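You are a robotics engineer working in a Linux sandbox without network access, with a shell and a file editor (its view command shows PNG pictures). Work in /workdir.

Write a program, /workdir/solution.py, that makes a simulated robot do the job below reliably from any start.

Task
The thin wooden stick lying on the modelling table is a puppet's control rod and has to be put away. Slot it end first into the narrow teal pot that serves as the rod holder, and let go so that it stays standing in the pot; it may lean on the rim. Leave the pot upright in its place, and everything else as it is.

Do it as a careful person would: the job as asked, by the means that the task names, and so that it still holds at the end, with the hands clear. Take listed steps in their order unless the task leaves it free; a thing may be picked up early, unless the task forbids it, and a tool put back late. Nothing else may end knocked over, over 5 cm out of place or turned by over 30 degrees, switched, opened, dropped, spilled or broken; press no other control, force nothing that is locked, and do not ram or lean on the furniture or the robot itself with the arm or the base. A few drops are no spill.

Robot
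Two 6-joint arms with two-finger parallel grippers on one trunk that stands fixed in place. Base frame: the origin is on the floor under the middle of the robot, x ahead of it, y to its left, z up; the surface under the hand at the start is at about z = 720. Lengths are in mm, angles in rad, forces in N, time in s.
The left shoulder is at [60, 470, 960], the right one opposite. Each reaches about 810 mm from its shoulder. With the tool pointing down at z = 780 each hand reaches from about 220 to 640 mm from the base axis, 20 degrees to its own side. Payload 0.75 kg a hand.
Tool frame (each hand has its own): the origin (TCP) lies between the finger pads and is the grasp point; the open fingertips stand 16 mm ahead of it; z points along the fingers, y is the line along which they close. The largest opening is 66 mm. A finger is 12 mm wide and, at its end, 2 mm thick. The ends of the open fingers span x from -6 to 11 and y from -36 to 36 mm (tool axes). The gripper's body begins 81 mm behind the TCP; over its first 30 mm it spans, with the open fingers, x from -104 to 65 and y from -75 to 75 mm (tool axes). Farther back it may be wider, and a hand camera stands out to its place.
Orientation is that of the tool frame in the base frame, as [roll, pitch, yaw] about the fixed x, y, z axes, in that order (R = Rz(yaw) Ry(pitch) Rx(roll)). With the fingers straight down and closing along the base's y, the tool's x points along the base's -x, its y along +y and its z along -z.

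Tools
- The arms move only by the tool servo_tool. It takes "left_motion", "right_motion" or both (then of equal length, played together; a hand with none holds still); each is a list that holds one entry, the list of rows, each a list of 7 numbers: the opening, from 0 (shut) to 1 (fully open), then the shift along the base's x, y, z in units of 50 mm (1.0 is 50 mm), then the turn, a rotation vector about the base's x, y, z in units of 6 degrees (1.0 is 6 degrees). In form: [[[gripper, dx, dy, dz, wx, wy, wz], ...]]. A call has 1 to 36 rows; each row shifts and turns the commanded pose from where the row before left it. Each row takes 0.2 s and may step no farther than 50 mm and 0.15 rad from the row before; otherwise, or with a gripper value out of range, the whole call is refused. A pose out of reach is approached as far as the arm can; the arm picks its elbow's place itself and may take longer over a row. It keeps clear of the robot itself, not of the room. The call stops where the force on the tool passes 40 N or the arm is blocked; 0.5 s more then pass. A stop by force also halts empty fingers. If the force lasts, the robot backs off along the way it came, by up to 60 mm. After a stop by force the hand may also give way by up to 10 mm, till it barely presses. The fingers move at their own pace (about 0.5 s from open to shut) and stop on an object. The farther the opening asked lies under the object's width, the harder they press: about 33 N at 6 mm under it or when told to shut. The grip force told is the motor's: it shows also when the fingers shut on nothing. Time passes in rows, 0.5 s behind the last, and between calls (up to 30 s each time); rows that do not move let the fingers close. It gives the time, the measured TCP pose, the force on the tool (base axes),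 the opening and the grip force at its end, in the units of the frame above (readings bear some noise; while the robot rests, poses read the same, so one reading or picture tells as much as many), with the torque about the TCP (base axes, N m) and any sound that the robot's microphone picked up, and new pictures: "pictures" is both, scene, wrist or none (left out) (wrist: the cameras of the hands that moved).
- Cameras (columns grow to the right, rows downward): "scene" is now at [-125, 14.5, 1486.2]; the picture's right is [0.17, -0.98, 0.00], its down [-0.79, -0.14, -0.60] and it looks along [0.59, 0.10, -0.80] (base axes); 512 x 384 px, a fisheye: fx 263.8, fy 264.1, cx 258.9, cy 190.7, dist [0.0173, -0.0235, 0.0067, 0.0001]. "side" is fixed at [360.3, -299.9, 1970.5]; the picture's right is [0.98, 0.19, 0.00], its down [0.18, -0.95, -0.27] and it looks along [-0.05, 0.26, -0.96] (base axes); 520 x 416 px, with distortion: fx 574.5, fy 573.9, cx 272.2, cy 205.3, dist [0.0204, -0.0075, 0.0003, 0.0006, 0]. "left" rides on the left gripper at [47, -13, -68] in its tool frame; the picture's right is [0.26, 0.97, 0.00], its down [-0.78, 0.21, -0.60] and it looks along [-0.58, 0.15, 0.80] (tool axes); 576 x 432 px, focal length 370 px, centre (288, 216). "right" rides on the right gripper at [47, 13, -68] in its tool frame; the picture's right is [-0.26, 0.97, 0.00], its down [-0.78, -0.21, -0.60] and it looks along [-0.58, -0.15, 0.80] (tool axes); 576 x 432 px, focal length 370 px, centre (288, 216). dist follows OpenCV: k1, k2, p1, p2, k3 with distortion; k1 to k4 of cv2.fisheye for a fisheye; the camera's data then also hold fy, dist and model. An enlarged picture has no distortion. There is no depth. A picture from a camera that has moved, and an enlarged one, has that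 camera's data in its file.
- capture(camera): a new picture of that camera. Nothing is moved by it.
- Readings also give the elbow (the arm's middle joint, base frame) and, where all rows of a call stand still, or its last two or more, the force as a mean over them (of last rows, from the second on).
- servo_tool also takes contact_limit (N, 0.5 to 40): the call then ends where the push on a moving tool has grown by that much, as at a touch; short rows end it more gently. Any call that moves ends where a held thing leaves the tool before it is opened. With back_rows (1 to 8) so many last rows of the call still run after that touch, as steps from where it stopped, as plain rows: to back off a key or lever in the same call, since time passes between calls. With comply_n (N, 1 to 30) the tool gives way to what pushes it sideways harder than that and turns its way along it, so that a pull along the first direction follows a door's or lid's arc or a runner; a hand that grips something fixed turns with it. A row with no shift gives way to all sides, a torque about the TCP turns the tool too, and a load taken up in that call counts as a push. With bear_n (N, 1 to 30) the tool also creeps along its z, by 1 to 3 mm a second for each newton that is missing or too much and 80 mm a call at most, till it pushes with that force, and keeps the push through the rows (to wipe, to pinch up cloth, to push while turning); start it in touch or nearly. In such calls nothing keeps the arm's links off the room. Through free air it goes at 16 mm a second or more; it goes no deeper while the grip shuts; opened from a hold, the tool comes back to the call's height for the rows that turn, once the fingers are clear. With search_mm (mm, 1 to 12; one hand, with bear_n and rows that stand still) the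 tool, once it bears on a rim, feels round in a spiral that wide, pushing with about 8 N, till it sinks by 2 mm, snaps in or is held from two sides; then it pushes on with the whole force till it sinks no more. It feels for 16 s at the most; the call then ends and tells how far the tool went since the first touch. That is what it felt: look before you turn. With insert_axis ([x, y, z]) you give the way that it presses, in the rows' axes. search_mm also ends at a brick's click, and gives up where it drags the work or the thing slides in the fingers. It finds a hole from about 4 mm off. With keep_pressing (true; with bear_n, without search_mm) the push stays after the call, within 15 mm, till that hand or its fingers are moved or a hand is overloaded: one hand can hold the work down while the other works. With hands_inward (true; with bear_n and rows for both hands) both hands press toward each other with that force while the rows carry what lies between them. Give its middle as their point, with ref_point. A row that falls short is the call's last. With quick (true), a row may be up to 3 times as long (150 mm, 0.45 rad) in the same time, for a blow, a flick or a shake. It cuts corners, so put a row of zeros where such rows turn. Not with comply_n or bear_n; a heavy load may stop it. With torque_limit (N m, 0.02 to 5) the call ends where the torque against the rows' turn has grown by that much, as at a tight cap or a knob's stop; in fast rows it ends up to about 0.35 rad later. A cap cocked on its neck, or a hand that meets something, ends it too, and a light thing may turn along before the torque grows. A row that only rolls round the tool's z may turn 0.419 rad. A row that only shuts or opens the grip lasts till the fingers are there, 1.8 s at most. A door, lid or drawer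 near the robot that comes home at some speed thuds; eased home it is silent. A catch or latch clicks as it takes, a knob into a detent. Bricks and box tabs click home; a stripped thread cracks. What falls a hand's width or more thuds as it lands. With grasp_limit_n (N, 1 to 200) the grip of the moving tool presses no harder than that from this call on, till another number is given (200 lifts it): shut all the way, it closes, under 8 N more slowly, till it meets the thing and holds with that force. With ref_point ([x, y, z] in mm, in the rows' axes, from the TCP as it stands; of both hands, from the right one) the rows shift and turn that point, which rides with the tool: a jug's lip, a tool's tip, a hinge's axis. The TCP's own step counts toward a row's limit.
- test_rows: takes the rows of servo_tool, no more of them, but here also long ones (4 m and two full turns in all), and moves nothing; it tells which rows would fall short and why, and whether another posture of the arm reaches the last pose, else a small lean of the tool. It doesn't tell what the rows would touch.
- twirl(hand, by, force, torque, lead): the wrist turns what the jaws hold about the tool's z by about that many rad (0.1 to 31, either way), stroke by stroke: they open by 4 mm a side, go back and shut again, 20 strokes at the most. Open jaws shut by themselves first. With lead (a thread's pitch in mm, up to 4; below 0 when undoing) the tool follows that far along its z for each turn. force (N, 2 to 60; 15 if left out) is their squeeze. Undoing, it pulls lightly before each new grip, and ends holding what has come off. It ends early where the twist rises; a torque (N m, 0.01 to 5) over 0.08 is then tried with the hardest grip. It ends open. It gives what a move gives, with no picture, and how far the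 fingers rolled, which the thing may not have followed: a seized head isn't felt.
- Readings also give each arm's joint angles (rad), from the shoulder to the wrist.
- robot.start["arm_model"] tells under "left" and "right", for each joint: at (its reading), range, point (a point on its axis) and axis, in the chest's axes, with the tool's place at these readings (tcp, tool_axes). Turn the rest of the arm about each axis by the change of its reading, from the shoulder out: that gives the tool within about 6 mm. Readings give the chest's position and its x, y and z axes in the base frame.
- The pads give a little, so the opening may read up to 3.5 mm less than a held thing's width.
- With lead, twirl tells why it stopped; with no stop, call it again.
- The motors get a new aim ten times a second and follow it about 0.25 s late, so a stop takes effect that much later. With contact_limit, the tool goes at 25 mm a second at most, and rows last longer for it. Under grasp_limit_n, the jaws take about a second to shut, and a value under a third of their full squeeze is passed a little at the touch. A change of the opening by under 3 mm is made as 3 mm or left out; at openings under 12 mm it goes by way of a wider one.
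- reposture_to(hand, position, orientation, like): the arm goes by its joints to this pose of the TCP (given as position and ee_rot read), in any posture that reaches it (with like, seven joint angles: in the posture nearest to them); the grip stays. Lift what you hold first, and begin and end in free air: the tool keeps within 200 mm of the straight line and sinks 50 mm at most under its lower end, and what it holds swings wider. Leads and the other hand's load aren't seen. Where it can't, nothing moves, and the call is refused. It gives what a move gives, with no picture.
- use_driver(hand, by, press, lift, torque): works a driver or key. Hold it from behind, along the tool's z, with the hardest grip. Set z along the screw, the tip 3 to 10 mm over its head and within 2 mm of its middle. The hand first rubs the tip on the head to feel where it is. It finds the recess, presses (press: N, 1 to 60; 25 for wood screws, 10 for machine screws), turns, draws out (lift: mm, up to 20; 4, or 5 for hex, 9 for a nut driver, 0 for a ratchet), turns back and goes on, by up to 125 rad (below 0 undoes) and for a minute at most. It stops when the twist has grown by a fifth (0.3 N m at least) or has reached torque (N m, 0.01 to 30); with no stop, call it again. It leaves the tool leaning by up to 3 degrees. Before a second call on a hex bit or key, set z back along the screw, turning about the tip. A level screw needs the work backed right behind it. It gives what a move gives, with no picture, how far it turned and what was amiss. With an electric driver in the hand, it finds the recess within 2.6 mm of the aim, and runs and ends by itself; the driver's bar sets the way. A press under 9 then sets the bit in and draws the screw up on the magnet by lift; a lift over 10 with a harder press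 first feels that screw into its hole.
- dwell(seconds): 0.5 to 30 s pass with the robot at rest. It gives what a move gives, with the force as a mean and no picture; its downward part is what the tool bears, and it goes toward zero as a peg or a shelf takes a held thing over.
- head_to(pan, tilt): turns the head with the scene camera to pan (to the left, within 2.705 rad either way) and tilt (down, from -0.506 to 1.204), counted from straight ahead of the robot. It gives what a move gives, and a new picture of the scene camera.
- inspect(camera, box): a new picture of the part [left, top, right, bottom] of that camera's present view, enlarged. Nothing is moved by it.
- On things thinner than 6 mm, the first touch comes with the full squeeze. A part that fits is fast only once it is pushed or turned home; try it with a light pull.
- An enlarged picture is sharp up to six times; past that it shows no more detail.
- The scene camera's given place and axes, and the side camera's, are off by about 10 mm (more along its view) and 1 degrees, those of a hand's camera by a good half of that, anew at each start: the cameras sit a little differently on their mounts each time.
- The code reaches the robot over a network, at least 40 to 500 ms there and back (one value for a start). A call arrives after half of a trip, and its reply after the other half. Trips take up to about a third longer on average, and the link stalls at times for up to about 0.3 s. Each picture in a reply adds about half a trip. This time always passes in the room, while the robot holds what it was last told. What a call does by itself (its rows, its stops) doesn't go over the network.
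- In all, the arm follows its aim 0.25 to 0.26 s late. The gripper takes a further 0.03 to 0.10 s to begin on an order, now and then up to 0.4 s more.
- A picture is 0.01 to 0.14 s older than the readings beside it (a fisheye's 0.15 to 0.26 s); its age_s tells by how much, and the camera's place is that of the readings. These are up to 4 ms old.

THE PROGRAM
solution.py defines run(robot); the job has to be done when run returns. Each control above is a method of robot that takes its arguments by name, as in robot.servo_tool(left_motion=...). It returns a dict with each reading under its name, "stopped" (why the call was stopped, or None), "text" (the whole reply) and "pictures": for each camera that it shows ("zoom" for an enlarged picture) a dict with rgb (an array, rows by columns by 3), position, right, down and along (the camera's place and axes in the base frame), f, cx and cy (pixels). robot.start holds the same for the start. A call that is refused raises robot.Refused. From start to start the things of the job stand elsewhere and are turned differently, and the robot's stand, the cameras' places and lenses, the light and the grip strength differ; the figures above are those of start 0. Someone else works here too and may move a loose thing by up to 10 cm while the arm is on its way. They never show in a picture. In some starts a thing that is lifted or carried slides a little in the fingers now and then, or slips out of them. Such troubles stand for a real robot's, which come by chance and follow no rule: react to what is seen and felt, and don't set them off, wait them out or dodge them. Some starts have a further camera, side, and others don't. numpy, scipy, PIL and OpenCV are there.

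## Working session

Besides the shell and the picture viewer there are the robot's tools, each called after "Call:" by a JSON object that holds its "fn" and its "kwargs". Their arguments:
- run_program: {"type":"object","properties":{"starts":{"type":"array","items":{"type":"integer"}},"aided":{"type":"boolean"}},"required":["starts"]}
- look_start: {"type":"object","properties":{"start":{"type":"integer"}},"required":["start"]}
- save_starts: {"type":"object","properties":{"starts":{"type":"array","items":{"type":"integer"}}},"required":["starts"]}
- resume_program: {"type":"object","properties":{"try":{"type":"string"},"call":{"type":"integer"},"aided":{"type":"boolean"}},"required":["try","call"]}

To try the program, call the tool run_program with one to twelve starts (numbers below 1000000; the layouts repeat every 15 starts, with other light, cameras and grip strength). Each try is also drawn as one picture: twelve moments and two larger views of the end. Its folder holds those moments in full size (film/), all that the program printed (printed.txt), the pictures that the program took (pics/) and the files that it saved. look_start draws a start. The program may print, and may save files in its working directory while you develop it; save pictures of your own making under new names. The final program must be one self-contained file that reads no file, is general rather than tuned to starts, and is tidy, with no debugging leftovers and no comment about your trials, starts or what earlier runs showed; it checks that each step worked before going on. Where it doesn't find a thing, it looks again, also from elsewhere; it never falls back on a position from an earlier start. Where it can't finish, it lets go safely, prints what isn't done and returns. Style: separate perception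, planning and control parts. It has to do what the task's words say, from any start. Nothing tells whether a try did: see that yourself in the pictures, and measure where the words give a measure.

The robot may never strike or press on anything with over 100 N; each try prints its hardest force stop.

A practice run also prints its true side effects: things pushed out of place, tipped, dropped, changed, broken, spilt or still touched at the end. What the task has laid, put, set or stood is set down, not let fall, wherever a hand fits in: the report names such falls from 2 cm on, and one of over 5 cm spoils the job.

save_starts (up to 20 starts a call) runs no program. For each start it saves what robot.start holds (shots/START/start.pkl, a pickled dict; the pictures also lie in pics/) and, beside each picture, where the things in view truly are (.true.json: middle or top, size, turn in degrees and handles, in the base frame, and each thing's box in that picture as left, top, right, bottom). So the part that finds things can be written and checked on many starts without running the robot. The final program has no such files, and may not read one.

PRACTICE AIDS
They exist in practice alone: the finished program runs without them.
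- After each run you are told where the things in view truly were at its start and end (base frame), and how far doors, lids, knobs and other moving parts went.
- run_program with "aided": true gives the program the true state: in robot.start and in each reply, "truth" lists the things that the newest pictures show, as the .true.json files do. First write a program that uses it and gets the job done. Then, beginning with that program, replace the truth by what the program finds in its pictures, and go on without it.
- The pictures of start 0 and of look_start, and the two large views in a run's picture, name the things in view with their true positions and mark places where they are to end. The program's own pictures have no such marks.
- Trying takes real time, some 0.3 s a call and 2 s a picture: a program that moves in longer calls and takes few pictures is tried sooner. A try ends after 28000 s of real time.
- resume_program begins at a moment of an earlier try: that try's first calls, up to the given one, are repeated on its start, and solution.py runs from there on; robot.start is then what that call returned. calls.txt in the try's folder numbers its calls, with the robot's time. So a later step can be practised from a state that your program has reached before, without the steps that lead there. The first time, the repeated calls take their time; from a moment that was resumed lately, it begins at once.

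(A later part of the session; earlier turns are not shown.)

```bash
cd /workdir; cat > k2.py <<'E'
import pickle,json,numpy as np,cv2
from scipy.spatial.transform import Rotation as Rot
from scipy.optimize import least_squares
np.set_printoptions(precision=1,suppress=True,linewidth=170)
res=[]
for s in range(20):
    d=pickle.load(open(f'shots/{s}/start.pkl','rb'))
    for cam in ('left','right'):
        p=d['pictures'][cam];im=cv2.GaussianBlur(p['rgb'].astype(np.float32),(0,0),0.8)
        v=im.max(2);tab=np.median(v[v>np.percentile(v,55)])
        dark=((v<.45*tab)&(im[...,1]<im[...,0]*1.4+4)).astype(np.uint8)
        n,lab,st,_=cv2.connectedComponentsWithStats(dark)
        big=sorted(np.argsort(-st[1:,4])[:2]+1,key=lambda k:st[k,0])
        R=Rot.from_euler('xyz',d[cam+'_ee_rot']).as_matrix();T=np.array(d[cam+'_position'])
        A=np.array([p['right'],p['down'],p['along']])@R;C=R.T@(p['position']-T)
        pts=[]
        for k,sg in zip(big,(-1,1)):
            ys,xs=np.nonzero(lab==k)
            r=np.c_[(xs-p['cx'])/p['f'],(ys-p['cy'])/p['f'],np.ones(len(xs))]@A
            q=C+r*((16-C[2])/r[:,2])[:,None]
            i=np.argmax(q[:,0]-0.7*sg*q[:,1]);pts.append(q[i])
        print(s,cam,C,pts[0],pts[1],d[cam+'_grip_width']) if s<8 else 0
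        res.append(np.r_[pts[0][:2],pts[1][:2]])
res=np.array(res);print(np.median(res,0),res.mean(0),res.std(0))
E
python3 k2.py
```

```text
0 left [ 47.9 -12.7 -68. ] [ 14.4 -37.7  16. ] [14.8 31.7 16. ] 65.9
0 right [ 47.7  13.3 -68.2] [ 10.  -31.9  16. ] [ 9.7 32.9 16. ] 65.9
1 left [ 48.  -13.  -68.2] [  4.5 -34.1  16. ] [ 4.5 31.2 16. ] 65.9
1 right [ 48.2  12.7 -68.6] [ 16.8 -42.   16. ] [17.9 37.  16. ] 65.9
2 left [ 48.2 -12.  -67.7] [  8.1 -33.5  16. ] [ 7.4 32.7 16. ] 66.0
2 right [ 47.3  13.  -68.6] [  9.8 -40.5  16. ] [10.8 33.6 16. ] 66.0
3 left [ 48.1 -12.4 -68.1] [ 17.  -39.7  16. ] [16.1 28.8 16. ] 66.0
3 right [ 47.7  13.3 -68.2] [ 10.9 -28.1  16. ] [11.2 41.1 16. ] 66.0
4 left [ 47.2 -11.9 -68. ] [  5.9 -30.6  16. ] [ 5.7 38.3 16. ] 65.9
4 right [ 47.1  12.4 -68.5] [  1.3 -40.4  16. ] [ 1.8 23.5 16. ] 65.9
5 left [ 48.1 -13.1 -67.9] [  5.6 -33.4  16. ] [ 5.5 32.1 16. ] 66.0
5 right [ 48.2  12.7 -68.2] [  6.9 -35.5  16. ] [ 7.6 36.3 16. ] 66.0
6 left [ 47.1 -13.2 -67.9] [ 12.7 -29.6  16. ] [12.3 41.5 16. ] 66.0
6 right [ 47.9  12.  -68.2] [  1.4 -29.9  16. ] [ 2.1 40.9 16. ] 66.0
7 left [ 47.6 -13.3 -68. ] [  6.8 -34.9  16. ] [ 5.9 30.2 16. ] 66.1
7 right [ 48.3  12.5 -68.6] [  7.2 -33.8  16. ] [ 6.7 32.6 16. ] 66.1
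[  7.6 -33.9   7.7  33.6] [  8.  -34.5   8.2  34.1] [4.1 4.3 4.2 4.3]
```

```bash
cd /workdir; mkdir -p src; cat > src/a_head.py <<'E'
"""Pick the wooden rod off the table and stand it in the teal pot.

One hand takes the rod near one end and turns it upright. The head camera and
the other hand's camera then see rod and pot together, so that the rod's tip is
steered relative to the pot and the errors of cameras and arms cancel out.

Lengths are in mm and angles in rad, in the base frame unless said otherwise.
"""
import itertools
from typing import NamedTuple, Optional

import cv2
import numpy as np
from scipy import ndimage
from scipy.optimize import least_squares
from scipy.spatial.transform import Rotation

UP = np.array([0.0, 0.0, 1.0])
TABLE_Z = 720.0

ROD_LENGTH = 170.0
ROD_RADIUS = 4.0
POT_RADIUS = 28.0
POT_BORE = 24.0          # inner radius
POT_HEIGHT = 80.0
POT_FLOOR = 5.0          # thickness of the bottom

FULL_OPENING = 66.0
FINGERTIP = np.array([8.0, 0.0, 16.0])   # tool frame: the tips' corner on the camera's side


class Setback(Exception):
    """A step did not work; the job goes on from a fresh look at the table."""


class Pose(NamedTuple):
    p: np.ndarray
    R: np.ndarray

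    def shifted(self, offset):
        return Pose(self.p + offset, self.R)

    def to_base(self, local):
        return self.p + np.asarray(local) @ self.R.T

    def to_local(self, point):
        return (np.asarray(point) - self.p) @ self.R


class Rod(NamedTuple):
    """The rod, by one end and the unit vector from there to the other."""
    tip: np.ndarray
    axis: np.ndarray

    def at(self, distance):
        return self.tip + np.multiply.outer(distance, self.axis)

    def at_height(self, z):
        return self.at((z - self.tip[2]) / self.axis[2])

    def reversed(self):
        return Rod(self.at(ROD_LENGTH), -self.axis)

    def to_base(self, pose):
        return Rod(pose.to_base(self.tip), pose.R @ self.axis)

    def to_local(self, pose):
        return Rod(pose.to_local(self.tip), self.axis @ pose.R)

    @property
    def lean(self):
        return angle_between(self.axis, UP)


def unit(vector):
    return vector / np.linalg.norm(vector)


def angle_between(a, b):
    return float(np.arccos(np.clip(unit(a) @ unit(b), -1.0, 1.0)))


def heading(azimuth):
    return np.stack([np.cos(azimuth), np.sin(azimuth), np.zeros_like(azimuth)], axis=-1)


def level(vector):
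    return vector * np.array([1.0, 1.0, 0.0])


def level_distance(a, b):
    return np.linalg.norm(level(a - b), axis=-1)


def turn(rotation_vector):
    return Rotation.from_rotvec(rotation_vector).as_matrix()


def turn_between(start, end):
    return Rotation.from_matrix(end @ start.T).as_rotvec()

E
cat > src/b_perception.py <<'E'

# ---------------------------------------------------------------------------
# Perception
# ---------------------------------------------------------------------------

class Camera(NamedTuple):
    position: np.ndarray
    axes: np.ndarray         # rows: right, down, along
    focal: float
    centre: np.ndarray
    fisheye: bool

    @classmethod
    def of(cls, picture):
        return cls(np.array(picture["position"], float),
                   np.array([picture["right"], picture["down"], picture["along"]], float),
                   float(picture["f"]), np.array([picture["cx"], picture["cy"]], float),
                   picture.get("model") == "fisheye")

    def shifted(self, offset):
        return self._replace(position=self.position + offset)

    def project(self, points):
        local = (points - self.position) @ self.axes.T
        across, depth = local[..., :2], local[..., 2:]
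        if self.fisheye:
            radius = np.linalg.norm(across, axis=-1, keepdims=True) + 1e-9
            return self.centre + self.focal * across / radius * np.arctan2(radius, depth)
        return self.centre + self.focal * across / np.maximum(depth, 1.0)

    def rays(self, pixels):
        across = (np.asarray(pixels, float) - self.centre) / self.focal
        return across @ self.axes[:2] + self.axes[2]

    def on_plane(self, pixels, z):
        rays = self.rays(pixels)
        return self.position + rays * (z - self.position[2]) / np.minimum(rays[..., 2:], -1e-3)

    def mm_per_pixel(self, point):
        return float((point - self.position) @ self.axes[2]) / self.focal


class View:
    """A picture as colour maps relative to the table top, free of the light's cast."""

    def __init__(self, picture, around, camera=None):
        self.camera = camera or Camera.of(picture)
        rgb = cv2.GaussianBlur(picture["rgb"].astype(np.float32), (0, 0), 0.9)
        self.size = np.array(rgb.shape[1::-1])
        colour = np.log(rgb + 8.0)
        colour -= self._table_colour(colour, around)
        red, green, blue = np.moveaxis(colour, 2, 0)
        self.light = colour.mean(axis=2)
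        self.teal = (np.clip((green - red - 0.12) / 0.16, 0, 1)
                     * (np.abs(blue - green) < 0.3)).astype(np.float32)
        self.black = (self.light < -0.85) & (green - red < 0.2)
        bare = (np.abs(red - blue) < 0.15) & (np.abs(red - green) < 0.08) & (self.light > -0.6)
        warmth = red - blue - self._local_mean(red - blue, bare)
        self.wood = ((warmth > 0.15) & (red - green < 0.62 * warmth + 0.03)
                     & (red - green > 0.0) & (self.light > -1.3))

    def _table_colour(self, colour, around):
        steps = np.linspace(-170, 170, 35)
        grid = np.array([[around[0] + x, around[1] + y, TABLE_Z] for x in steps for y in steps])
        pixels = self.camera.project(grid)
        columns, rows = pixels[self.shows(pixels)].astype(int).T
        samples = colour[rows, columns] if len(rows) > 50 else colour.reshape(-1, 3)
        light = samples.mean(axis=1)
        return np.median(samples[light >= np.percentile(light, 65)], axis=0)

    @staticmethod
    def _local_mean(values, mask):
        weight = mask.astype(np.float32)
        return (cv2.GaussianBlur(values * weight, (0, 0), 20)
                / (cv2.GaussianBlur(weight, (0, 0), 20) + 0.02))

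    def shows(self, pixels, margin=0):
        return np.all((pixels >= margin) & (pixels <= self.size - 1 - margin), axis=-1)

    @staticmethod
    def sample(image, pixels):
        return ndimage.map_coordinates(image, [pixels[..., 1], pixels[..., 0]],
                                       order=1, mode="nearest", output=np.float32)


def pot_score(view, rims):
    """How well an upright pot with its rim's middle at each of rims fits (0 to 1).

    Returns the fit of the dark opening inside the lighter rim, and that of the teal outline.
    """
    camera = view.camera
    sight = rims.mean(axis=0) - camera.position
    facing = np.arctan2(-sight[1], -sight[0])
    gap = max(1.5, 1.2 * camera.mm_per_pixel(rims.mean(axis=0)))

    def seen(image, offsets):
        return view.sample(image, camera.project(rims[:, None] + offsets))

    ring = heading(np.linspace(0, 2 * np.pi, 24, endpoint=False))
    near = heading(facing + np.linspace(-1.3, 1.3, 12))
    sides = np.repeat(heading(facing + np.array([-1, 1]) * np.pi / 2), 8, axis=0)
    normals = np.concatenate([near, -near, sides])
    depths = np.concatenate([np.full(12, 1.0), np.zeros(12), np.tile(np.linspace(0, 1, 8), 2)])
    axis = -POT_HEIGHT * depths[:, None] * UP
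    outline = np.clip(seen(view.teal, axis + (POT_RADIUS - gap) * normals)
                      - seen(view.teal, axis + (POT_RADIUS + gap) * normals), 0, 1)
    inside = (POT_BORE - 1.3 * gap) * ring
    step = seen(view.light, (POT_BORE + POT_RADIUS) / 2 * ring) - seen(view.light, inside)
    opening = np.clip(step / 0.7, 0, 1) * seen(view.teal, inside)
    return opening.mean(axis=1), outline.mean(axis=1)


def find_pot(view, around, reach):
    """The middle of the pot's rim, within reach of around; None if it is not seen."""
    def best(rims):
        return rims[np.argmax(sum(pot_score(view, rims)))]

    def refine(rim):
        basis = view.camera.axes[:2].tolist() + [8 * unit(rim - view.camera.position)]
        moves = np.array(list(itertools.product(range(-2, 3), repeat=3))) @ np.array(basis)
        for step in (2.0, 1.0, 0.5, 0.25):
            rim = best(rim + step * moves)
        return rim

    steps = np.arange(-reach, reach + 1, 3.0)
    x, y = np.meshgrid(around[0] + steps, around[1] + steps)
    grid = np.stack([x, y, np.full_like(x, TABLE_Z + POT_HEIGHT)], axis=-1).reshape(-1, 3)
    pixels = view.camera.project(grid)
    hollow = cv2.blur(view.teal * (view.light < -1.1), (5, 5))
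    grid = grid[view.shows(pixels) & (view.sample(hollow, pixels) > 0.3)]
    found = []
    while len(grid) and len(found) < 3:
        seed = best(grid)
        grid = grid[level_distance(grid, seed) > POT_RADIUS]
        rim = refine(seed)
        opening, outline = np.ravel(pot_score(view, rim[None]))
        found.append((opening + outline if opening > 0.4 and outline > 0.25 else 0.0, rim))
    score, rim = max(found, key=lambda item: item[0], default=(0.0, None))
    return rim if score > 0 else None


class Bar(NamedTuple):
    """A straight wood-coloured streak in a picture, in pixels."""
    ends: np.ndarray
    width: float

    @property
    def length(self):
        return float(np.linalg.norm(self.ends[1] - self.ends[0]))

    @property
    def direction(self):
        return unit(self.ends[1] - self.ends[0])

    def offset(self, pixels):
        along = self.direction
        return (pixels - self.ends[0]) @ np.array([-along[1], along[0]])


def fit_bar(pixels):
    """The bar through a blob's pixels, leaving out specks that cling to its sides."""
    core = pixels
    for _ in range(3):
        line = cv2.fitLine(core.astype(np.float32), cv2.DIST_HUBER, 0, 0.01, 0.01).ravel()
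        direction, origin = line[:2].astype(float), line[2:].astype(float)
        along = (pixels - origin) @ direction
        across = (pixels - origin) @ np.array([-direction[1], direction[0]])
        counts = np.bincount(((along - along.min()) / 3).astype(int)) / 3
        width = float(np.median(counts[counts > 0]))
        keep = np.abs(across) <= max(0.9 * width, np.percentile(np.abs(across), 50))
        core = pixels[keep]
    return Bar(origin + np.outer([along[keep].min(), along[keep].max()], direction), width)


def find_bars(view):
    """All slender wood-coloured streaks, longest first; pieces in line are joined."""
    mask = cv2.morphologyEx(view.wood.astype(np.uint8), cv2.MORPH_OPEN, np.ones((2, 2), np.uint8))
    labels, _ = ndimage.label(mask, np.ones((3, 3)))
    pieces = []
    for rows, columns in ndimage.value_indices(labels, ignore_value=0).values():
        if len(rows) >= 30:
            pixels = np.column_stack([columns, rows]) - 0.5
            bar = fit_bar(pixels)
            if bar.length > 2.0 * bar.width:
                pieces.append((bar, pixels))
    pieces.sort(key=lambda piece: -piece[0].length)
    bars = []
    while pieces:
        bar, pixels = pieces.pop(0)
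        others = []
        for piece in pieces:
            ends = piece[0].ends
            gap = np.linalg.norm(ends[:, None] - bar.ends, axis=-1).min()
            if (np.abs(bar.offset(ends)).max() < 0.5 * bar.width + 1.5 and gap < 3 * bar.width
                    and 0.5 < piece[0].width / bar.width < 1.6):
                pixels = np.concatenate([pixels, piece[1]])
                bar = fit_bar(pixels)
            else:
                others.append(piece)
        pieces = others
        if bar.length > 3.5 * bar.width:
            bars.append(bar)
    return bars


def end_is_free(view, bar, index):
    """Whether this end of the bar is the rod's own, not a place where it goes out of sight."""
    outward = bar.direction * (1 if index else -1)
    beyond = bar.ends[index] + np.outer([3.0, 5.0, 7.0], outward)
    return bool(view.shows(beyond).all() and view.sample(view.black, beyond).max() < 0.5)


def lying_rods(view):
    """Each bar of the rod's thickness, taken as lying on the table: (bar, its two ends)."""
    for bar in find_bars(view):
        ends = view.camera.on_plane(bar.ends, TABLE_Z + ROD_RADIUS)
        middle = view.camera.on_plane(bar.ends.mean(axis=0), TABLE_Z + ROD_RADIUS)
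        if 0.8 < bar.width * view.camera.mm_per_pixel(middle) / ROD_RADIUS < 3.6:
            yield bar, ends


def find_lying_rod(view):
    """The rod on the table, seen from afar; None if it is not seen."""
    rods = []
    for bar, ends in lying_rods(view):
        length = np.linalg.norm(ends[1] - ends[0])
        if 0.8 < length / ROD_LENGTH < 1.2 and view.shows(bar.ends, 4).all():
            axis = unit(ends[1] - ends[0])
            rod = Rod(ends.mean(axis=0) - axis * ROD_LENGTH / 2, axis)
            rods.append((abs(length - ROD_LENGTH), rod))
    return min(rods, key=lambda item: item[0], default=(0, None))[1]


def refind_lying_rod(view, expected):
    """The rod on the table from close by, where it may run out of the picture."""
    for bar, ends in lying_rods(view):
        if (ends[1] - ends[0]) @ expected.axis < 0:
            bar, ends = bar._replace(ends=bar.ends[::-1]), ends[::-1]
        span = ends[1] - ends[0]
        miss = np.linalg.norm(np.cross(ends.mean(axis=0) - expected.tip, expected.axis))
        if np.linalg.norm(span) < 70 or angle_between(span, expected.axis) > 0.35 or miss > 55:
            continue
        axis = unit(span)
        if end_is_free(view, bar, 1):
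            return Rod(ends[1] - ROD_LENGTH * axis, axis), True
        butt = ends[1] + axis * ((expected.at(ROD_LENGTH) - ends[1]) @ axis)
        return Rod(butt - ROD_LENGTH * axis, axis), False
    return None, False


def mount_error(view, tool, opening):
    """Where a hand's camera truly sits, relative to its given place, in the tool frame.

    It follows from where the tips of the two open fingers show; None if they do not.
    """
    labels, _ = ndimage.label(ndimage.binary_opening(view.black, iterations=2))
    origin = tool.to_local(view.camera.position)
    tips, rays = [], []
    for side in (-1, 1):
        tip = FINGERTIP + [0.0, side * (opening / 2 + 0.5), 0.0]
        shank = view.camera.project(tool.to_base(tip + [0.0, side * 7.0, -16.0]))
        rows, columns = np.nonzero(labels)
        if not len(rows):
            return None
        nearest = np.argmin(np.hypot(columns - shank[0], rows - shank[1]))
        own = labels[rows, columns] == labels[rows[nearest], columns[nearest]]
        sight = view.camera.rays(np.column_stack([columns[own], rows[own]])) @ tool.R
        spots = origin + sight * (tip[2] - origin[2]) / sight[:, 2:]
        pointed = spots[:, 0] - 0.7 * side * spots[:, 1]
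        pointed[np.linalg.norm(spots - tip, axis=1) > 28] = -np.inf
        tips.append(tip)
        rays.append(unit(sight[np.argmax(pointed)]))
    fit = least_squares(lambda e: np.append(np.cross(np.array(tips) - origin - e, rays), e / 20),
                        np.zeros(3))
    return fit.x if np.linalg.norm(fit.x) < 25 and fit.cost < 3 else None


class Sighting(NamedTuple):
    """The rod in one picture, with the camera placed relative to the pot."""
    camera: Camera
    bar: Bar                 # its first end is the lower one
    tip_seen: bool


def sight_rod(view, rim_seen, rim, expected):
    """The raised rod near where it is expected; None if it is not seen.

    rim_seen is the pot's rim as this view has it, rim where the other views put it.
    """
    camera = view.camera.shifted(rim - rim_seen)
    scale = camera.mm_per_pixel(expected.at(50.0))
    model = Bar(camera.project(expected.at(np.array([0.0, ROD_LENGTH]))), 0.0)
    for bar in find_bars(view):
        if bar.direction @ model.direction < 0:
            bar = bar._replace(ends=bar.ends[::-1])
        along = (bar.ends - model.ends[0]) @ model.direction
        if (bar.direction @ model.direction > 0.6 and bar.length * scale > 25
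                and 0.8 < bar.width * scale / ROD_RADIUS < 3.6
                and np.abs(model.offset(bar.ends)).min() * scale < 55
                and along[1] > 0 and along[0] < 0.75 * model.length):
            low = camera.on_plane(bar.ends[0] - 4 * bar.direction, rim[2])
            in_opening = expected.tip[2] < rim[2] + 5 and level_distance(low, rim) < POT_RADIUS + 5
            return Sighting(camera, bar, end_is_free(view, bar, 0) and not in_opening)
    return None


def fit_rod(sightings, expected, doubt):
    """The rod that best fits the sightings, and the largest miss that is left.

    expected fills in what they leave open; doubt is how far its tip may be off.
    """
    across = np.linalg.svd(expected.axis[None])[2][1:]

    def rod_of(x):
        return Rod(expected.tip + x[:3], unit(expected.axis + x[3:] @ across))

    def misses(x):
        rod, result = rod_of(x), []
        for camera, bar, tip_seen in sightings:
            scale = camera.mm_per_pixel(rod.tip)
            line = Bar(camera.project(rod.at(np.array([0.0, 100.0]))), 0.0)
            result.extend(scale * line.offset(bar.ends))
            if tip_seen:
                overhang = ROD_RADIUS * abs(unit(rod.tip - camera.position) @ rod.axis)
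                result.append(scale * (bar.ends[0] - line.ends[0]) @ line.direction + overhang)
        return np.array(result)

    fit = least_squares(lambda x: np.concatenate([misses(x) / 1.5, x[:3] / doubt, x[3:] / 0.2]),
                        np.zeros(5), x_scale=[1, 1, 1, 0.01, 0.01])
    return rod_of(fit.x), float(np.abs(misses(fit.x)).max())

E
cat > src/c_planning.py <<'E'

# ---------------------------------------------------------------------------
# Planning
# ---------------------------------------------------------------------------

STUB = 42.0              # length of rod left behind the fingers
HOVER = 30.0             # height of the tip over the rim while it is lined up
TILTS = np.radians([17, 25, 33])

# Tool frame: corners of the open fingers, the gripper's body and its camera mounts.
HAND_OUTLINE = np.array(
    [[x, y, z] for x, width, z in [(2, 36, 16), (0, 50, -25), (-15, 75, -81), (25, 75, -81),
                                   (65, 25, -68), (-104, 25, -81), (-110, 25, -125)]
     for y in (-width, 0, width)], float)


def rot_y(angle):
    return turn([0.0, angle, 0.0])


def rot_z(angle):
    return turn([0.0, 0.0, angle])


class Kinematics:
    """A six-joint arm with a spherical wrist, elbow up and the wrist bent forward."""

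    def __init__(self, start, side):
        model = start["arm_model"][side]
        points = np.array(model["point"])
        upper, fore = points[3] - points[1], points[5] - points[3]
        self.shoulder = np.array(start["chest position"]) + points[1]
        self.upper, self.fore = np.linalg.norm(upper), np.linalg.norm(fore)
        self.hand = np.linalg.norm(np.array(model["tcp"]) - points[5])
        self.crook = model["at"][3] - angle_between(upper, fore)
        self.sense = np.sign(model["axis"][0][2])
        self.low, self.high = np.delete(np.array(model["range"]), 2, axis=0).T
        # A stretched elbow and a straight wrist are singular, so they count as limits.
        self.low[2], self.low[4] = self.crook + 0.15, 0.1

    def forward(self, q):
        waist = rot_z(self.sense * q[0])
        forearm = waist @ rot_y(q[1] + q[2])
        R = forearm @ rot_z(self.sense * q[3]) @ rot_y(q[4]) @ rot_z(self.sense * q[5])
        upper = waist @ rot_y(q[1] + self.crook)[:, 2]
        return Pose(self.shoulder + self.upper * upper + self.fore * forearm[:, 2]
                    + self.hand * R[:, 2], R)

    def inverse(self, pose):
        """The joint angles for a pose; beyond reach, those of the arm stretched toward it."""
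        wrist = pose.p - self.hand * pose.R[:, 2] - self.shoulder
        bend = np.arccos(np.clip((wrist @ wrist - self.upper ** 2 - self.fore ** 2)
                                 / (2 * self.upper * self.fore), -1, 1))
        slope = (np.arctan2(np.hypot(*wrist[:2]), wrist[2])
                 - np.arctan2(self.fore * np.sin(bend), self.upper + self.fore * np.cos(bend)))
        azimuth = np.arctan2(wrist[1], wrist[0])
        m = (rot_z(azimuth) @ rot_y(slope + bend)).T @ pose.R
        return np.array([self.sense * azimuth, slope - self.crook, bend + self.crook,
                         self.sense * np.arctan2(m[1, 2], m[0, 2]),
                         np.arccos(np.clip(m[2, 2], -1, 1)),
                         self.sense * np.arctan2(m[2, 1], -m[2, 0])])

    def margin(self, poses):
        """How near the joints come to their limits along these poses; below 0 if they fail."""
        q = np.array([self.inverse(pose) for pose in poses])
        if len(q) > 1 and np.abs(np.diff(q, axis=0)).max() > np.pi:
            return -1.0
        return float(np.minimum(q - self.low, self.high - q).min())

    def sweep(self, start, end):
        """The poses that the tool passes when the joints go straight from start to end."""
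        a, b = self.inverse(start), self.inverse(end)
        count = int(np.abs(b - a).max() / 0.06) + 2
        return [self.forward(q) for q in np.linspace(a, b, count + 1)[1:-1]] + [end]


def leaning_tool(direction, tilt):
    """The tool pointing down and, by tilt, along a level direction, which its camera faces."""
    z = np.sin(tilt) * direction - np.cos(tilt) * UP
    x = -np.cos(tilt) * direction - np.sin(tilt) * UP
    return np.column_stack([x, np.cross(z, x), z])


def rest_pose(kinematics):
    """High and to the side, out of the head camera's way."""
    position = kinematics.shoulder * [1.0, 0.72, 1.0] + [270.0, 0.0, 60.0]
    return Pose(position, leaning_tool(heading(0.0), 0.0))


def grasp_pose(rod, tilt):
    """Fingertips on the table astride the rod near its butt, leaning toward its tip."""
    R = leaning_tool(-rod.axis, tilt)
    return Pose(rod.at(ROD_LENGTH - STUB) - ROD_RADIUS * UP - R @ FINGERTIP, R)


def inspection_pose(rod, tilt):
    """Over the rod's butt, from where the hand's camera sees all of the rod."""
    return grasp_pose(rod, tilt).shifted(55.0 * UP + 65.0 * rod.axis)


def upright_pose(held, tip, azimuth):
    """The tool pose that stands the held rod (tool frame) on tip, fingers toward azimuth."""
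    ahead = unit(UP - held.axis[2] * held.axis)
    local = np.column_stack([ahead, np.cross(held.axis, ahead), held.axis])
    R = rot_z(azimuth) @ local.T
    return Pose(tip - R @ held.tip, R)


def pot_clearance(points, rim):
    """The least distance of the points from the pot."""
    beside = level_distance(points, rim) - POT_RADIUS
    return float(np.hypot(np.maximum(beside, 0), np.maximum(points[..., 2] - rim[2], 0)).min())


def clearance(poses, held, rim):
    """The least distance of the hand and the held rod from table and pot along the poses."""
    outline = np.concatenate([HAND_OUTLINE, held.at(np.linspace(0, ROD_LENGTH, 9))])
    points = np.array([pose.to_base(outline) for pose in poses])
    return min(pot_clearance(points, rim), points[..., 2].min() - TABLE_Z)


def shortfall(value, wanted):
    """A cost that is 0 while value is as large as wanted, and 1 where it is 0."""
    return max(0.0, 1 - value / wanted) ** 2


def plan_insertion(kinematics, held, rim, start):
    """The cheapest way from start to hold the rod upright over the pot: (cost, poses)."""
    outward = np.arctan2(*(rim - kinematics.shoulder)[1::-1])
    options = []
    for swing in np.radians(np.arange(-60, 61, 7.5)):
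        over = upright_pose(held, rim + HOVER * UP, outward + swing)
        depths = np.linspace(0, HOVER + POT_HEIGHT, 4)
        margin = kinematics.margin([over.shifted(-depth * UP) for depth in depths])
        if margin > 0.05:
            # A hand that comes from the head's side would hide the rod from its camera.
            aside = angle_between(heading(outward + swing), level(rim))
            options.append((6 * shortfall(margin, 0.5) + 6 * shortfall(aside, 1.0)
                            + 0.5 * abs(swing), over))
    for cost, over in sorted(options, key=lambda option: option[0]):
        for rise, extra in itertools.product((0, 40, 80, 120), (0, 40)):
            first, last = start.shifted(rise * UP), over.shifted(extra * UP)
            poses = [first] + kinematics.sweep(first, last)
            if kinematics.margin(poses) > 0.02 and clearance(poses, held, rim) > HOVER - 5:
                travel = np.abs(kinematics.inverse(last) - kinematics.inverse(first)).max()
                return cost + 0.2 * travel, poses + [over]
    return None


class Pick(NamedTuple):
    side: str
    rod: Rod                 # its tip is the end that goes into the pot
    tilt: float


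def pick_options(arms, rod, rim):
    """Each way to take the lying rod, with its cost."""
    for side, way, tilt in itertools.product(arms, (rod, rod.reversed()), TILTS):
        grasp, look = grasp_pose(way, tilt), inspection_pose(way, tilt)
        poses = [look.shifted(100 * UP), look, grasp, grasp.shifted(80 * UP)]
        margin = arms[side].margin(poses)
        room = pot_clearance(np.array([pose.to_base(HAND_OUTLINE) for pose in poses]), rim)
        if margin > 0.05 and room > 5:
            yield 4 * shortfall(margin, 0.45) + 6 * shortfall(room, 40) + 3 * tilt, Pick(side, way, tilt)


def plan_pick(arms, rod, rim) -> Optional[Pick]:
    """The best way to take the rod such that the same hand can stand it in the pot."""
    plans = []
    for cost, pick in pick_options(arms, rod, rim):
        grasp = grasp_pose(pick.rod, pick.tilt)
        insertion = plan_insertion(arms[pick.side], pick.rod.to_local(grasp), rim,
                                   grasp.shifted(60 * UP))
        if insertion:
            plans.append((cost + insertion[0], pick))
    return min(plans, key=lambda plan: plan[0], default=(0, None))[1]


def plan_watch(kinematics, rim, holder):
    """Poses, best first, from which the free hand's camera sees the rod over the pot."""
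    inward = np.arctan2(*(rim - kinematics.shoulder)[1::-1])
    obstacle = holder.to_base(np.append(HAND_OUTLINE, [[0, 0, -200]], axis=0))
    options = []
    for swing, distance in itertools.product(np.radians(np.arange(-50, 51, 10)), (250, 300, 350)):
        direction = heading(inward + swing)
        pose = Pose(rim - distance * direction + 170 * UP, leaning_tool(direction, 0.3))
        margin = kinematics.margin([pose])
        room = level_distance(pose.to_base(HAND_OUTLINE)[:, None], obstacle).min()
        if margin > 0.05 and room > 80:
            baseline = angle_between(direction, level(rim))
            options.append((2 * shortfall(margin, 0.4) + 4 * shortfall(baseline, 1.5)
                            + 2 * shortfall(room, 150) + distance / 200, pose))
    return [pose for _, pose in sorted(options, key=lambda option: option[0])]

E
cat src/a_head.py src/b_perception.py src/c_planning.py > main.py
cat > k3.py <<'E'
import pickle,json,time
from main import *
np.set_printoptions(precision=2,suppress=True,linewidth=170)
for s in range(15):
    d=pickle.load(open(f'shots/{s}/start.pkl','rb'))
    K={h:Kinematics(d,h) for h in ('left','right')}
    if s==0:
        for h in K:
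            q=np.delete(d[h+'_joint angles'],2);P=K[h].forward(q);print(P.p,d[h+'_position'],K[h].inverse(P),q,K[h].inverse(rest_pose(K[h])))
    t=json.load(open(f'shots/{s}/pics/000_scene.true.json'))['things']
    c=np.array(t[0]['centre']);rim=np.array(t[1]['centre'])+[0,0,40]
    rod=Rod(c-[0,85,0],np.array([0,1.,0]))
    t0=time.time();p=plan_pick(K,rod,rim);t1=time.time()-t0
    g=grasp_pose(p.rod,p.tilt);k=K[p.side]
    cost,poses=plan_insertion(k,p.rod.to_local(g),rim,g.shifted(60*UP))
    o='left' if p.side=='right' else 'right'
    w=plan_watch(K[o],rim,poses[-1])
    z=poses[-1].R[:,2]
    print(s,rim[:2],p.side,p.rod.axis[1],round(np.degrees(p.tilt)),'cost %.1f'%cost,'qg',k.inverse(g),'qo',k.inverse(poses[-1]),'az %.0f'%np.degrees(np.arctan2(z[1],z[0])),'z0',poses[0].p[2].round(),'watch',(w[0].p-rim)[:2].round(),'%.1fs'%t1)
E
python3 k3.py
```

```text
[ 268.62  110.27 1069.84] [268.9, 110.2, 1070.0] [1.04 0.21 1.27 0.   1.68 1.04] [1.04 0.21 1.27 0.   1.68 1.04] [ 0.45 -0.18  1.91 -0.    1.42  0.45]
[ 275.11  -90.07 1065.15] [275.8, -90.2, 1065.1] [ 1.06  0.28  1.18 -0.    1.7   1.05] [ 1.06  0.28  1.18 -0.    1.7   1.05] [ 0.45 -0.18  1.91  0.    1.42  0.45]
0 [471. 123.] left 1.0 25 cost 0.6 qg [ 0.98  0.99  1.13  0.38  0.69 -0.84] qo [0.5  0.26 2.   1.87 0.56 0.94] az -63 z0 798.0 watch [  23. -249.] 0.1s
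1 [642.  66.] left 1.0 25 cost 1.9 qg [ 0.98  0.99  1.13  0.38  0.69 -0.84] qo [0.47 0.76 1.14 1.25 0.51 1.69] az -57 z0 798.0 watch [ -75. -239.] 0.0s
2 [ 547. -102.] right -1.0 17 cost 0.6 qg [ 0.73  0.62  1.88  0.49  0.49 -1.26] qo [0.46 0.48 1.75 2.04 0.62 0.83] az 60 z0 798.0 watch [ -2. 250.] 0.1s
3 [ 552. -101.] right -1.0 17 cost 0.7 qg [ 0.63  0.56  2.02  0.58  0.45 -1.45] qo [0.46 0.49 1.73 2.03 0.62 0.84] az 59 z0 798.0 watch [ -3. 250.] 0.1s
4 [548.  99.] left 1.0 25 cost 0.7 qg [ 0.98  0.99  1.13  0.38  0.69 -0.84] qo [0.43 0.5  1.6  1.53 0.66 1.25] az -67 z0 798.0 watch [  -3. -250.] 0.1s
5 [557. -66.] right -1.0 17 cost 0.8 qg [ 0.73  0.62  1.88  0.49  0.49 -1.26] qo [0.51 0.56 1.61 1.97 0.59 0.92] az 62 z0 798.0 watch [-12. 250.] 0.1s
6 [457. -35.] right -1.0 17 cost 0.6 qg [ 0.81  0.69  1.73  0.4   0.54 -1.08] qo [0.7  0.4  1.9  2.36 0.55 0.58] az 63 z0 798.0 watch [ 51. 245.] 0.1s
7 [ 571. -136.] right -1.0 17 cost 0.7 qg [ 0.63  0.56  2.02  0.58  0.45 -1.45] qo [0.4  0.48 1.75 2.04 0.62 0.83] az 56 z0 798.0 watch [-44. 246.] 0.1s
8 [499.  68.] right -1.0 17 cost 1.6 qg [ 0.73  0.62  1.88  0.49  0.49 -1.26] qo [0.78 0.68 1.38 2.02 0.39 0.98] az 66 z0 798.0 watch [ 11. 250.] 0.1s
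9 [612.  52.] right -1.0 17 cost 4.6 qg [ 0.55  0.64  1.84  0.49  0.56 -1.42] qo [0.66 0.92 0.92 1.44 0.34 1.6 ] az 58 z0 798.0 watch [-13. 250.] 0.0s
10 [508. -44.] right -1.0 17 cost 0.7 qg [ 0.73  0.62  1.88  0.49  0.49 -1.26] qo [0.58 0.5  1.71 2.02 0.61 0.85] az 66 z0 798.0 watch [ 39. 247.] 0.1s
11 [596. -59.] right -1.0 17 cost 1.3 qg [ 0.63  0.56  2.02  0.58  0.45 -1.45] qo [0.49 0.66 1.42 1.85 0.55 1.07] az 60 z0 798.0 watch [-23. 249.] 0.1s
12 [490.  90.] right -1.0 17 cost 1.8 qg [ 0.65  0.7   1.71  0.43  0.59 -1.26] qo [0.81 0.72 1.31 1.95 0.38 1.06] az 67 z0 798.0 watch [  6. 250.] 0.1s
13 [571.  71.] right -1.0 17 cost 3.4 qg [ 0.55  0.64  1.84  0.49  0.56 -1.42] qo [0.72 0.86 1.05 1.62 0.34 1.41] az 62 z0 798.0 watch [ -9. 250.] 0.0s
14 [554. 175.] left 1.0 17 cost 0.6 qg [ 0.96  0.91  1.26  0.25  0.75 -0.78] qo [0.4  0.36 1.96 2.38 0.57 0.56] az -46 z0 798.0 watch [ -39. -297.] 0.0s
```

```bash
cd /workdir; cat >> src/b_perception.py <<'E'

def rod_in_opening(view, rim):
    """Whether wood shows inside the pot's opening."""
    steps = np.arange(-POT_BORE, POT_BORE + 1, 1.0)
    spots = np.array([[x, y, 0.0] for x in steps for y in steps if np.hypot(x, y) <= POT_BORE])
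    return view.sample(view.wood, view.camera.project(rim + spots)).sum() > 40

E
cat > src/d_control.py <<'E'

# ---------------------------------------------------------------------------
# Control
# ---------------------------------------------------------------------------

ROW_SHIFT, ROW_TURN = 50.0, np.radians(6)    # the units of servo_tool's rows
MAX_ROWS = 36
OPEN, HALF_OPEN, SHUT = 1.0, 0.65, 0.0
ATTEMPTS = 6


class Arm:
    """One arm with its gripper and camera. Moves are reckoned from the pose that it reads."""

    def __init__(self, robot, side):
        self.robot, self.side = robot, side
        self.kinematics = Kinematics(robot.start, side)
        self.reading = robot.start
        self.opening = OPEN
        self.camera_error = np.zeros(3)

    @property
    def pose(self):
        return Pose(np.array(self.reading[f"{self.side}_position"], float),
                    Rotation.from_euler("xyz", self.reading[f"{self.side}_ee_rot"]).as_matrix())

    @property
    def width(self):
        return self.reading[f"{self.side}_grip_width"]

    @property
    def holding(self):
        return self.opening == SHUT and ROD_RADIUS * 0.75 < self.width < ROD_RADIUS * 3

    def _play(self, steps):
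        rows = [[self.opening, *map(float, step)] for step in steps]
        carrying = self.holding
        for first in range(0, len(rows), MAX_ROWS):
            motion = {f"{self.side}_motion": [rows[first:first + MAX_ROWS]]}
            self.reading = self.robot.servo_tool(pictures="none", **motion)
            if self.reading["stopped"]:
                raise Setback(f"the {self.side} arm {self.reading['stopped']}")
            if carrying and not self.holding:
                raise Setback("the rod has slipped out of the fingers")

    def follow(self, poses, pace=1.0):
        steps = []
        for last, pose in zip([self.pose] + poses, poses):
            shift, twist = pose.p - last.p, turn_between(last.R, pose.R)
            count = int(max(np.linalg.norm(shift) / 35, np.linalg.norm(twist) / 0.11) / pace) + 1
            steps += [np.append(shift / ROW_SHIFT, twist / ROW_TURN) / count] * count
        self._play(steps)

    def shift(self, offset, pace=0.4):
        self.follow([self.pose.shifted(offset)], pace)

    def travel(self, pose):
        self.follow(self.kinematics.sweep(self.pose, pose))

    def settle(self, pose, tolerance):
        """Go to a nearby pose, making up for what the joints' friction holds back."""
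        for _ in range(4):
            self.follow([pose], 0.5)
            if np.linalg.norm(self.pose.p - pose.p) < tolerance:
                break

    def feel_down(self, lowest):
        """Lower the tool in short steps until something stops it; False if it reaches lowest."""
        step, held_back = 4.0, 0.0
        while self.pose.p[2] > lowest:
            before = self.pose.p[2]
            self.shift(-step * UP)
            sunk = before - self.pose.p[2]
            held_back = held_back + step - sunk if sunk < 0.6 * step else 0.0
            if held_back > 1.3 * step:
                return True
        return False

    def grip(self, opening):
        self.opening = opening
        self._play([np.zeros(6)] * 3)

    def look(self, around):
        """A picture of the hand's camera, whose place is checked against the open fingers."""
        picture = self.robot.capture(camera=self.side)["pictures"][self.side]
        view = View(picture, around)
        if self.width > FULL_OPENING - 3:
            error = mount_error(view, self.pose, self.width)
            self.camera_error = self.camera_error if error is None else error
        view.camera = view.camera.shifted(self.pose.R @ self.camera_error)
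        return view


class Head:
    def __init__(self, robot):
        self.robot = robot
        self.picture = robot.start["pictures"]["scene"]

    def face(self, point):
        sight = point - self.picture["position"]
        reply = self.robot.head_to(pan=float(np.arctan2(sight[1], sight[0])),
                                   tilt=float(min(np.arctan2(-sight[2], np.hypot(*sight[:2])), 1.2)))
        self.picture = reply["pictures"]["scene"]

    def look(self, point, radius):
        """An enlarged picture of all within radius of point."""
        camera = Camera.of(self.picture)
        half = camera.focal * np.arctan2(radius, np.linalg.norm(point - camera.position))
        centre = np.clip(camera.project(point), half, self.picture["rgb"].shape[1::-1] - half)
        box = [int(edge) for edge in (*(centre - half), *(centre + half))]
        return View(self.robot.inspect(camera="scene", box=box)["pictures"]["zoom"], point)


class Job:
    def __init__(self, robot):
        self.head = Head(robot)
        self.arms = {side: Arm(robot, side) for side in ("left", "right")}

    def attempt(self):
        """Look at the table and do what is left to do; True if the rod already stands in the pot."""
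        self.clear_hands()
        rim = self.search(self.pot_in, "pot")
        if self.rod_stands(rim):
            return True
        rod = self.search(lambda view, _: find_lying_rod(view), "rod")
        pick = plan_pick({side: arm.kinematics for side, arm in self.arms.items()}, rod, rim)
        if pick is None:
            raise Setback("no hand reaches both the rod and the pot")
        holder = self.arms[pick.side]
        watcher = self.arms["left" if pick.side == "right" else "right"]
        held = self.take(holder, pick)
        rim = self.pot_near(rim)
        self.carry(holder, held, rim)
        rim = self.pot_near(rim)
        watcher.travel(plan_watch(watcher.kinematics, rim, holder.pose)[0])
        held, rim = self.line_up(holder, watcher, held, rim)
        self.insert(holder, watcher, held, rim)
        self.release(holder)
        return False

    # Finding things

    def vantages(self):
        """Views of the table, each with the spot at its middle: the head's, then the hands'."""
        for x, y, radius in [(480, 0, 380), (400, -150, 240), (400, 150, 240), (620, -150, 240),
                             (620, 150, 240), (480, -480, 320), (480, 480, 320), (220, 0, 320)]:
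            spot = np.array([x, y, TABLE_Z], float)
            self.head.face(spot)
            yield self.head.look(spot, radius), spot

    def search(self, finder, name):
        for view, spot in self.vantages():
            found = finder(view, spot)
            if found is not None:
                return found
        raise Setback(f"the {name} is not to be seen")

    def pot_in(self, view, spot):
        rim = find_pot(view, spot, 450)
        return None if rim is None else self.pot_near(rim)

    def pot_near(self, rim):
        view = self.head.look(rim, 170)
        seen = find_pot(view, rim, 150)
        if seen is None:
            raise Setback("the pot is not where it was")
        return view.camera.on_plane(view.camera.project(seen), TABLE_Z + POT_HEIGHT)

    def rod_stands(self, rim):
        view = self.head.look(rim, 170)
        seen = find_pot(view, rim, 150)
        return seen is not None and rod_in_opening(view, seen)

    def measure(self, holder, watcher, held, rim, doubt):
        """See rod and pot together; gives the rod in the tool's frame, and the pot's rim."""
        expected = held.to_base(holder.pose)
        views = [self.head.look(rim + 30 * UP, 170), watcher.look(rim)]
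        rims = [find_pot(view, rim, 150) for view in views]
        if rims[0] is not None:
            rim = views[0].camera.on_plane(views[0].camera.project(rims[0]), rim[2])
        sightings = [sight_rod(view, seen, rim, expected)
                     for view, seen in zip(views, rims) if seen is not None]
        sightings = [sighting for sighting in sightings if sighting]
        if not sightings:
            raise Setback("the rod is not to be seen over the pot")
        rod, miss = fit_rod(sightings, expected, doubt)
        print("measure", len(sightings), [s.tip_seen for s in sightings], "tip-rim", rod.tip - rim, "axis", rod.axis, "miss", round(miss, 1), "change", rod.tip - expected.tip, "rim", rim)  # DEBUG
        return rod.to_local(holder.pose), rim

    # The steps

    def clear_hands(self):
        for arm in self.arms.values():
            rest = rest_pose(arm.kinematics)
            if np.linalg.norm(arm.pose.p - rest.p) > 30:
                arm.opening = OPEN
                if arm.pose.p[2] < TABLE_Z + 220:
                    arm.shift((TABLE_Z + 230 - arm.pose.p[2]) * UP, 1.0)
                arm.travel(rest)

    def take(self, arm, pick):
        """Grip the rod near its butt and lift it; gives the rod in the tool's frame."""
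        rod = pick.rod
        arm.travel(inspection_pose(rod, pick.tilt).shifted(100 * UP))
        for _ in range(3):
            arm.settle(inspection_pose(rod, pick.tilt), 10)
            seen, whole = refind_lying_rod(arm.look(rod.at(100.0)), rod)
            if seen is None:
                raise Setback("the rod is not where it was")
            moved = np.linalg.norm(seen.at(ROD_LENGTH) - rod.at(ROD_LENGTH))
            print("inspect", whole, seen.at(ROD_LENGTH), seen.axis, moved, arm.camera_error)  # DEBUG
            rod = seen if whole else seen._replace(tip=seen.tip + 30 * seen.axis)
            if whole and moved < 35:
                break
        arm.opening = HALF_OPEN
        arm.settle(grasp_pose(rod, pick.tilt).shifted(25 * UP), 5)
        seen, whole = refind_lying_rod(arm.look(rod.at(100.0)), rod)
        if seen is None or np.linalg.norm(seen.at(ROD_LENGTH) - rod.at(ROD_LENGTH)) > 25:
            raise Setback("the rod is not where it was")
        print("hover", whole, seen.at(ROD_LENGTH), seen.axis)  # DEBUG
        rod = seen
        grasp = grasp_pose(rod, pick.tilt)
        arm.settle(grasp.shifted(12 * UP), 5)
        arm.feel_down(grasp.p[2] - 20)
        arm.grip(SHUT)
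        if not arm.holding:
            raise Setback("the fingers have missed the rod")
        print("gripped", arm.pose.p - grasp.p, arm.width)  # DEBUG
        held = rod.to_local(grasp.shifted(rod.axis * ((arm.pose.p - grasp.p) @ rod.axis)))
        arm.shift(70 * UP)
        return held

    def carry(self, arm, held, rim):
        plan = plan_insertion(arm.kinematics, held, rim, arm.pose)
        if plan is None:
            raise Setback("the pot is out of this hand's reach")
        arm.follow(plan[1])

    def line_up(self, holder, watcher, held, rim):
        """Bring the rod upright, with its tip over the middle of the opening."""
        for _ in range(8):
            held, rim = self.measure(holder, watcher, held, rim, 25.0)
            rod = held.to_base(holder.pose)
            goal = rim + 20 * UP
            if level_distance(rod.tip, rim) < 5 and rod.lean < 0.09 and abs(rod.tip[2] - goal[2]) < 15:
                return held, rim
            R = turn(np.cross(rod.axis, UP)) @ holder.pose.R
            holder.settle(Pose(goal - R @ held.tip, R), 3)
        raise Setback("the rod could not be lined up with the pot")

    def lower(self, arm, held, rim, depth):
        """Take the rod's tip down the pot's axis to this depth under the rim."""
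        for _ in range(14):
            tip = held.to_base(arm.pose).tip
            left = tip[2] - (rim[2] - depth)
            if left < 3:
                return
            arm.shift(0.7 * level(rim - tip) - min(left, 15.0) * UP)
        raise Setback("the rod does not go down into the pot")

    def insert(self, holder, watcher, held, rim):
        self.lower(holder, held, rim, 10)
        held, rim = self.measure(holder, watcher, held, rim, 6.0)
        floor = POT_HEIGHT - POT_FLOOR
        self.lower(holder, held, rim, floor - 14)
        tip = held.to_base(holder.pose).tip
        touched = holder.feel_down(holder.pose.p[2] - (tip[2] - rim[2] + floor) - 15)
        print("touched", touched, held.to_base(holder.pose).tip - rim)  # DEBUG
        held, rim = self.measure(holder, watcher, held, rim, 6.0)

    def release(self, arm):
        arm.grip(OPEN)
        arm.shift(-100 * arm.pose.R[:, 2] + 20 * UP, 0.6)


def run(robot):
    job = Job(robot)
    for _ in range(ATTEMPTS):
        try:
            if job.attempt():
                print("Done: the rod stands in the pot.")
                return
        except Setback as setback:
            print(f"Setback: {setback}.")
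    print("Not done: the rod does not stand in the pot.")
E
cat > src/z_dev.py <<'E'


# ---- development wrapper ----
_run = run
class _Proxy:
    def __init__(self, robot):
        self._r = robot; self.start = robot.start; self.Refused = robot.Refused; self.n = 0; self.log = []; self.lines = []
    def __getattr__(self, name):
        f = getattr(self._r, name)
        def call(**kw):
            r = f(**kw); self.n += 1
            tr = {t['name']: t for t in r.get('truth') or []}
            s = tr.get('stirring stick'); p = tr.get('stirrer pot')
            t = '' if not s else ' | stick %s yaw %s tilt %s z %s' % (s['centre'], s['yaw'], s['tilt'], s['foot_top_z'])
            t += '' if not p else ' pot %s' % p['centre'][:2]
            if name == 'servo_tool':
                h = 'left' if 'left_motion' in kw else 'right'; rows = np.array(kw[h + '_motion'][0])
                line = '   #%d %s n%d d%s -> %s F%s w%.1f %s' % (self.n, h[0], len(rows), (rows[:, 1:4].sum(0) * 50).round(), r[h + '_position'], r[h + '_ft_force'], r[h + '_grip_width'], r['stopped'] or '')
            else:
                line = '   #%d %s %s' % (self.n, name, kw.get('camera', '')) + t
            print(line)
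            self.log.append((name, kw, r))
            return r
        return call
def run(robot):
    import pickle
    np.set_printoptions(precision=2, suppress=True, linewidth=200)
    px = _Proxy(robot)
    try:
        _run(px)
    finally:
        pickle.dump((robot.start, px.log), open('log.pkl', 'wb'))
E
cat > build.sh <<'E'
#!/bin/bash
cd /workdir
cat src/a_head.py src/b_perception.py src/c_planning.py src/d_control.py > main.py
if [ "$1" = final ]; then grep -v '# DEBUG$' main.py > solution.py; else cat main.py src/z_dev.py > solution.py; fi
python3 -c "import ast;ast.parse(open('solution.py').read())"
E
chmod +x build.sh; ./build.sh
cat > k4.py <<'E'
import pickle,time
from main import *
np.set_printoptions(precision=2,suppress=True,linewidth=170)
log=dict(pickle.load(open('runs/002_start0/log.pkl','rb')))
sp=np.array([480,0,720.])
t=time.time();v=View(log['zoom']['pictures']['zoom'],sp);r=find_pot(v,sp,450);print(r,pot_score(v,r[None]),find_lying_rod(v),rod_in_opening(v,r),time.time()-t)
rod=Rod(np.array([360,-20,724.]),np.array([0,-1.,0]))
for k in ('hover','low'):
    r=log[k];v=View(r['pictures']['right'],rod.at(100.));P=Pose(np.array(r['right_position']),Rotation.from_euler('xyz',r['right_ee_rot']).as_matrix())
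    print(mount_error(v,P,r['right_grip_width']),refind_lying_rod(v,rod))
for s in range(20):
    d=pickle.load(open(f'shots/{s}/start.pkl','rb'));o=[]
    for h in ('left','right'):
        P=Pose(np.array(d[h+'_position']),Rotation.from_euler('xyz',d[h+'_ee_rot']).as_matrix())
        v=View(d['pictures'][h],sp);e=mount_error(v,P,66);r=find_pot(v,sp,450)
        o+=[e,r,None if r is None else np.ravel(pot_score(v,r[None]))]
    print(s,*o)
E
python3 k4.py
```

```text
[461.85 111.53 805.25] (array([0.98], dtype=float32), array([0.78], dtype=float32)) Rod(tip=array([349.23, -36.15, 724.  ]), axis=array([-0., -1.,  0.])) False 0.12149620056152344
[ 0.23 -0.16 -2.46] (Rod(tip=array([355.83, -20.01, 724.  ]), axis=array([ 0., -1.,  0.])), False)
[ 0.73  0.41 -2.96] (Rod(tip=array([356.59, -20.01, 724.  ]), axis=array([ 0., -1.,  0.])), False)
0 [-7.92  3.35  3.41] [496.17 123.14 790.31] [1.   0.69] [-0.83 -0.13 -2.02] None None
1 [ 4.27  1.19 -1.54] [670.91  55.46 791.  ] [1.   0.76] [-14.1    0.03  13.42] None None
2 [ 0.41  0.36 -0.38] [552.76 -72.5  773.27] [0.55 0.53] [-6.09  1.62  8.73] None None
3 [-9.52  5.78  2.59] [ 546.11 -116.92  795.8 ] [0.67 0.52] [-4.4  -6.74  3.11] None None
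4 [ 0.7  -3.15  3.13] [553.04 102.85 788.05] [0.99 0.78] [ 8.33  9.25 -3.19] None None
5 [ 3.13  0.42 -1.32] None None [-2.2  -1.32  6.05] None None
6 [-6.93 -4.39  5.71] None None [ 3.48 -5.99  5.37] [469.97 -42.77 799.41] [1.   0.63]
7 [ 2.53  2.15 -1.84] None None [ 1.35  0.65 -0.29] None None
8 [3.14 1.7  4.42] [508.57  65.12 786.34] [0.89 0.52] [-11.58  -3.34  13.15] None None
9 [ 1.97 -3.95 -1.89] [637.81  69.64 761.37] [1.   0.68] [-7.14 -3.19 14.34] [589.22  28.21 798.47] [0.43 0.4 ]
10 [-5.45 -3.12 -1.3 ] [517.65 -36.86 796.24] [0.53 0.39] [-0.47  0.95 -0.94] None None
11 [ 1.87 -1.3   0.95] [627.01 -72.47 809.76] [0.94 0.63] [ 3.13  6.03 -9.31] None None
12 [2.69 0.59 0.33] [486.85  94.56 789.87] [1.   0.63] [ 3.63  1.23 -5.39] None None
13 [ 2.87 -1.88  2.3 ] [592.55  65.6  793.3 ] [1.   0.78] [-5.63  0.23  3.96] None None
14 [1.6  6.59 3.52] [567.7  174.72 792.84] [1.   0.76] [-0.44 -0.67 -1.67] None None
15 [-1.69 -0.63  0.86] [490.63 124.15 788.19] [1.   0.61] [ 2.84  0.32 11.47] None None
16 [ 4.73 -4.62 -5.53] [675.56  65.66 792.67] [1.   0.68] [-2.38  1.53 10.69] None None
17 [-11.24  -2.29  11.95] [555.91 -68.86 772.83] [0.97 0.43] [ 2.27 -1.61 -5.69] None None
18 [ 1.74 -3.81 -2.7 ] None None [ 2.47  3.94 -4.61] None None
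19 [-2.39  2.02  4.37] [541.33  94.46 790.83] [0.98 0.8 ] [-2.29  3.6   7.98] None None
```

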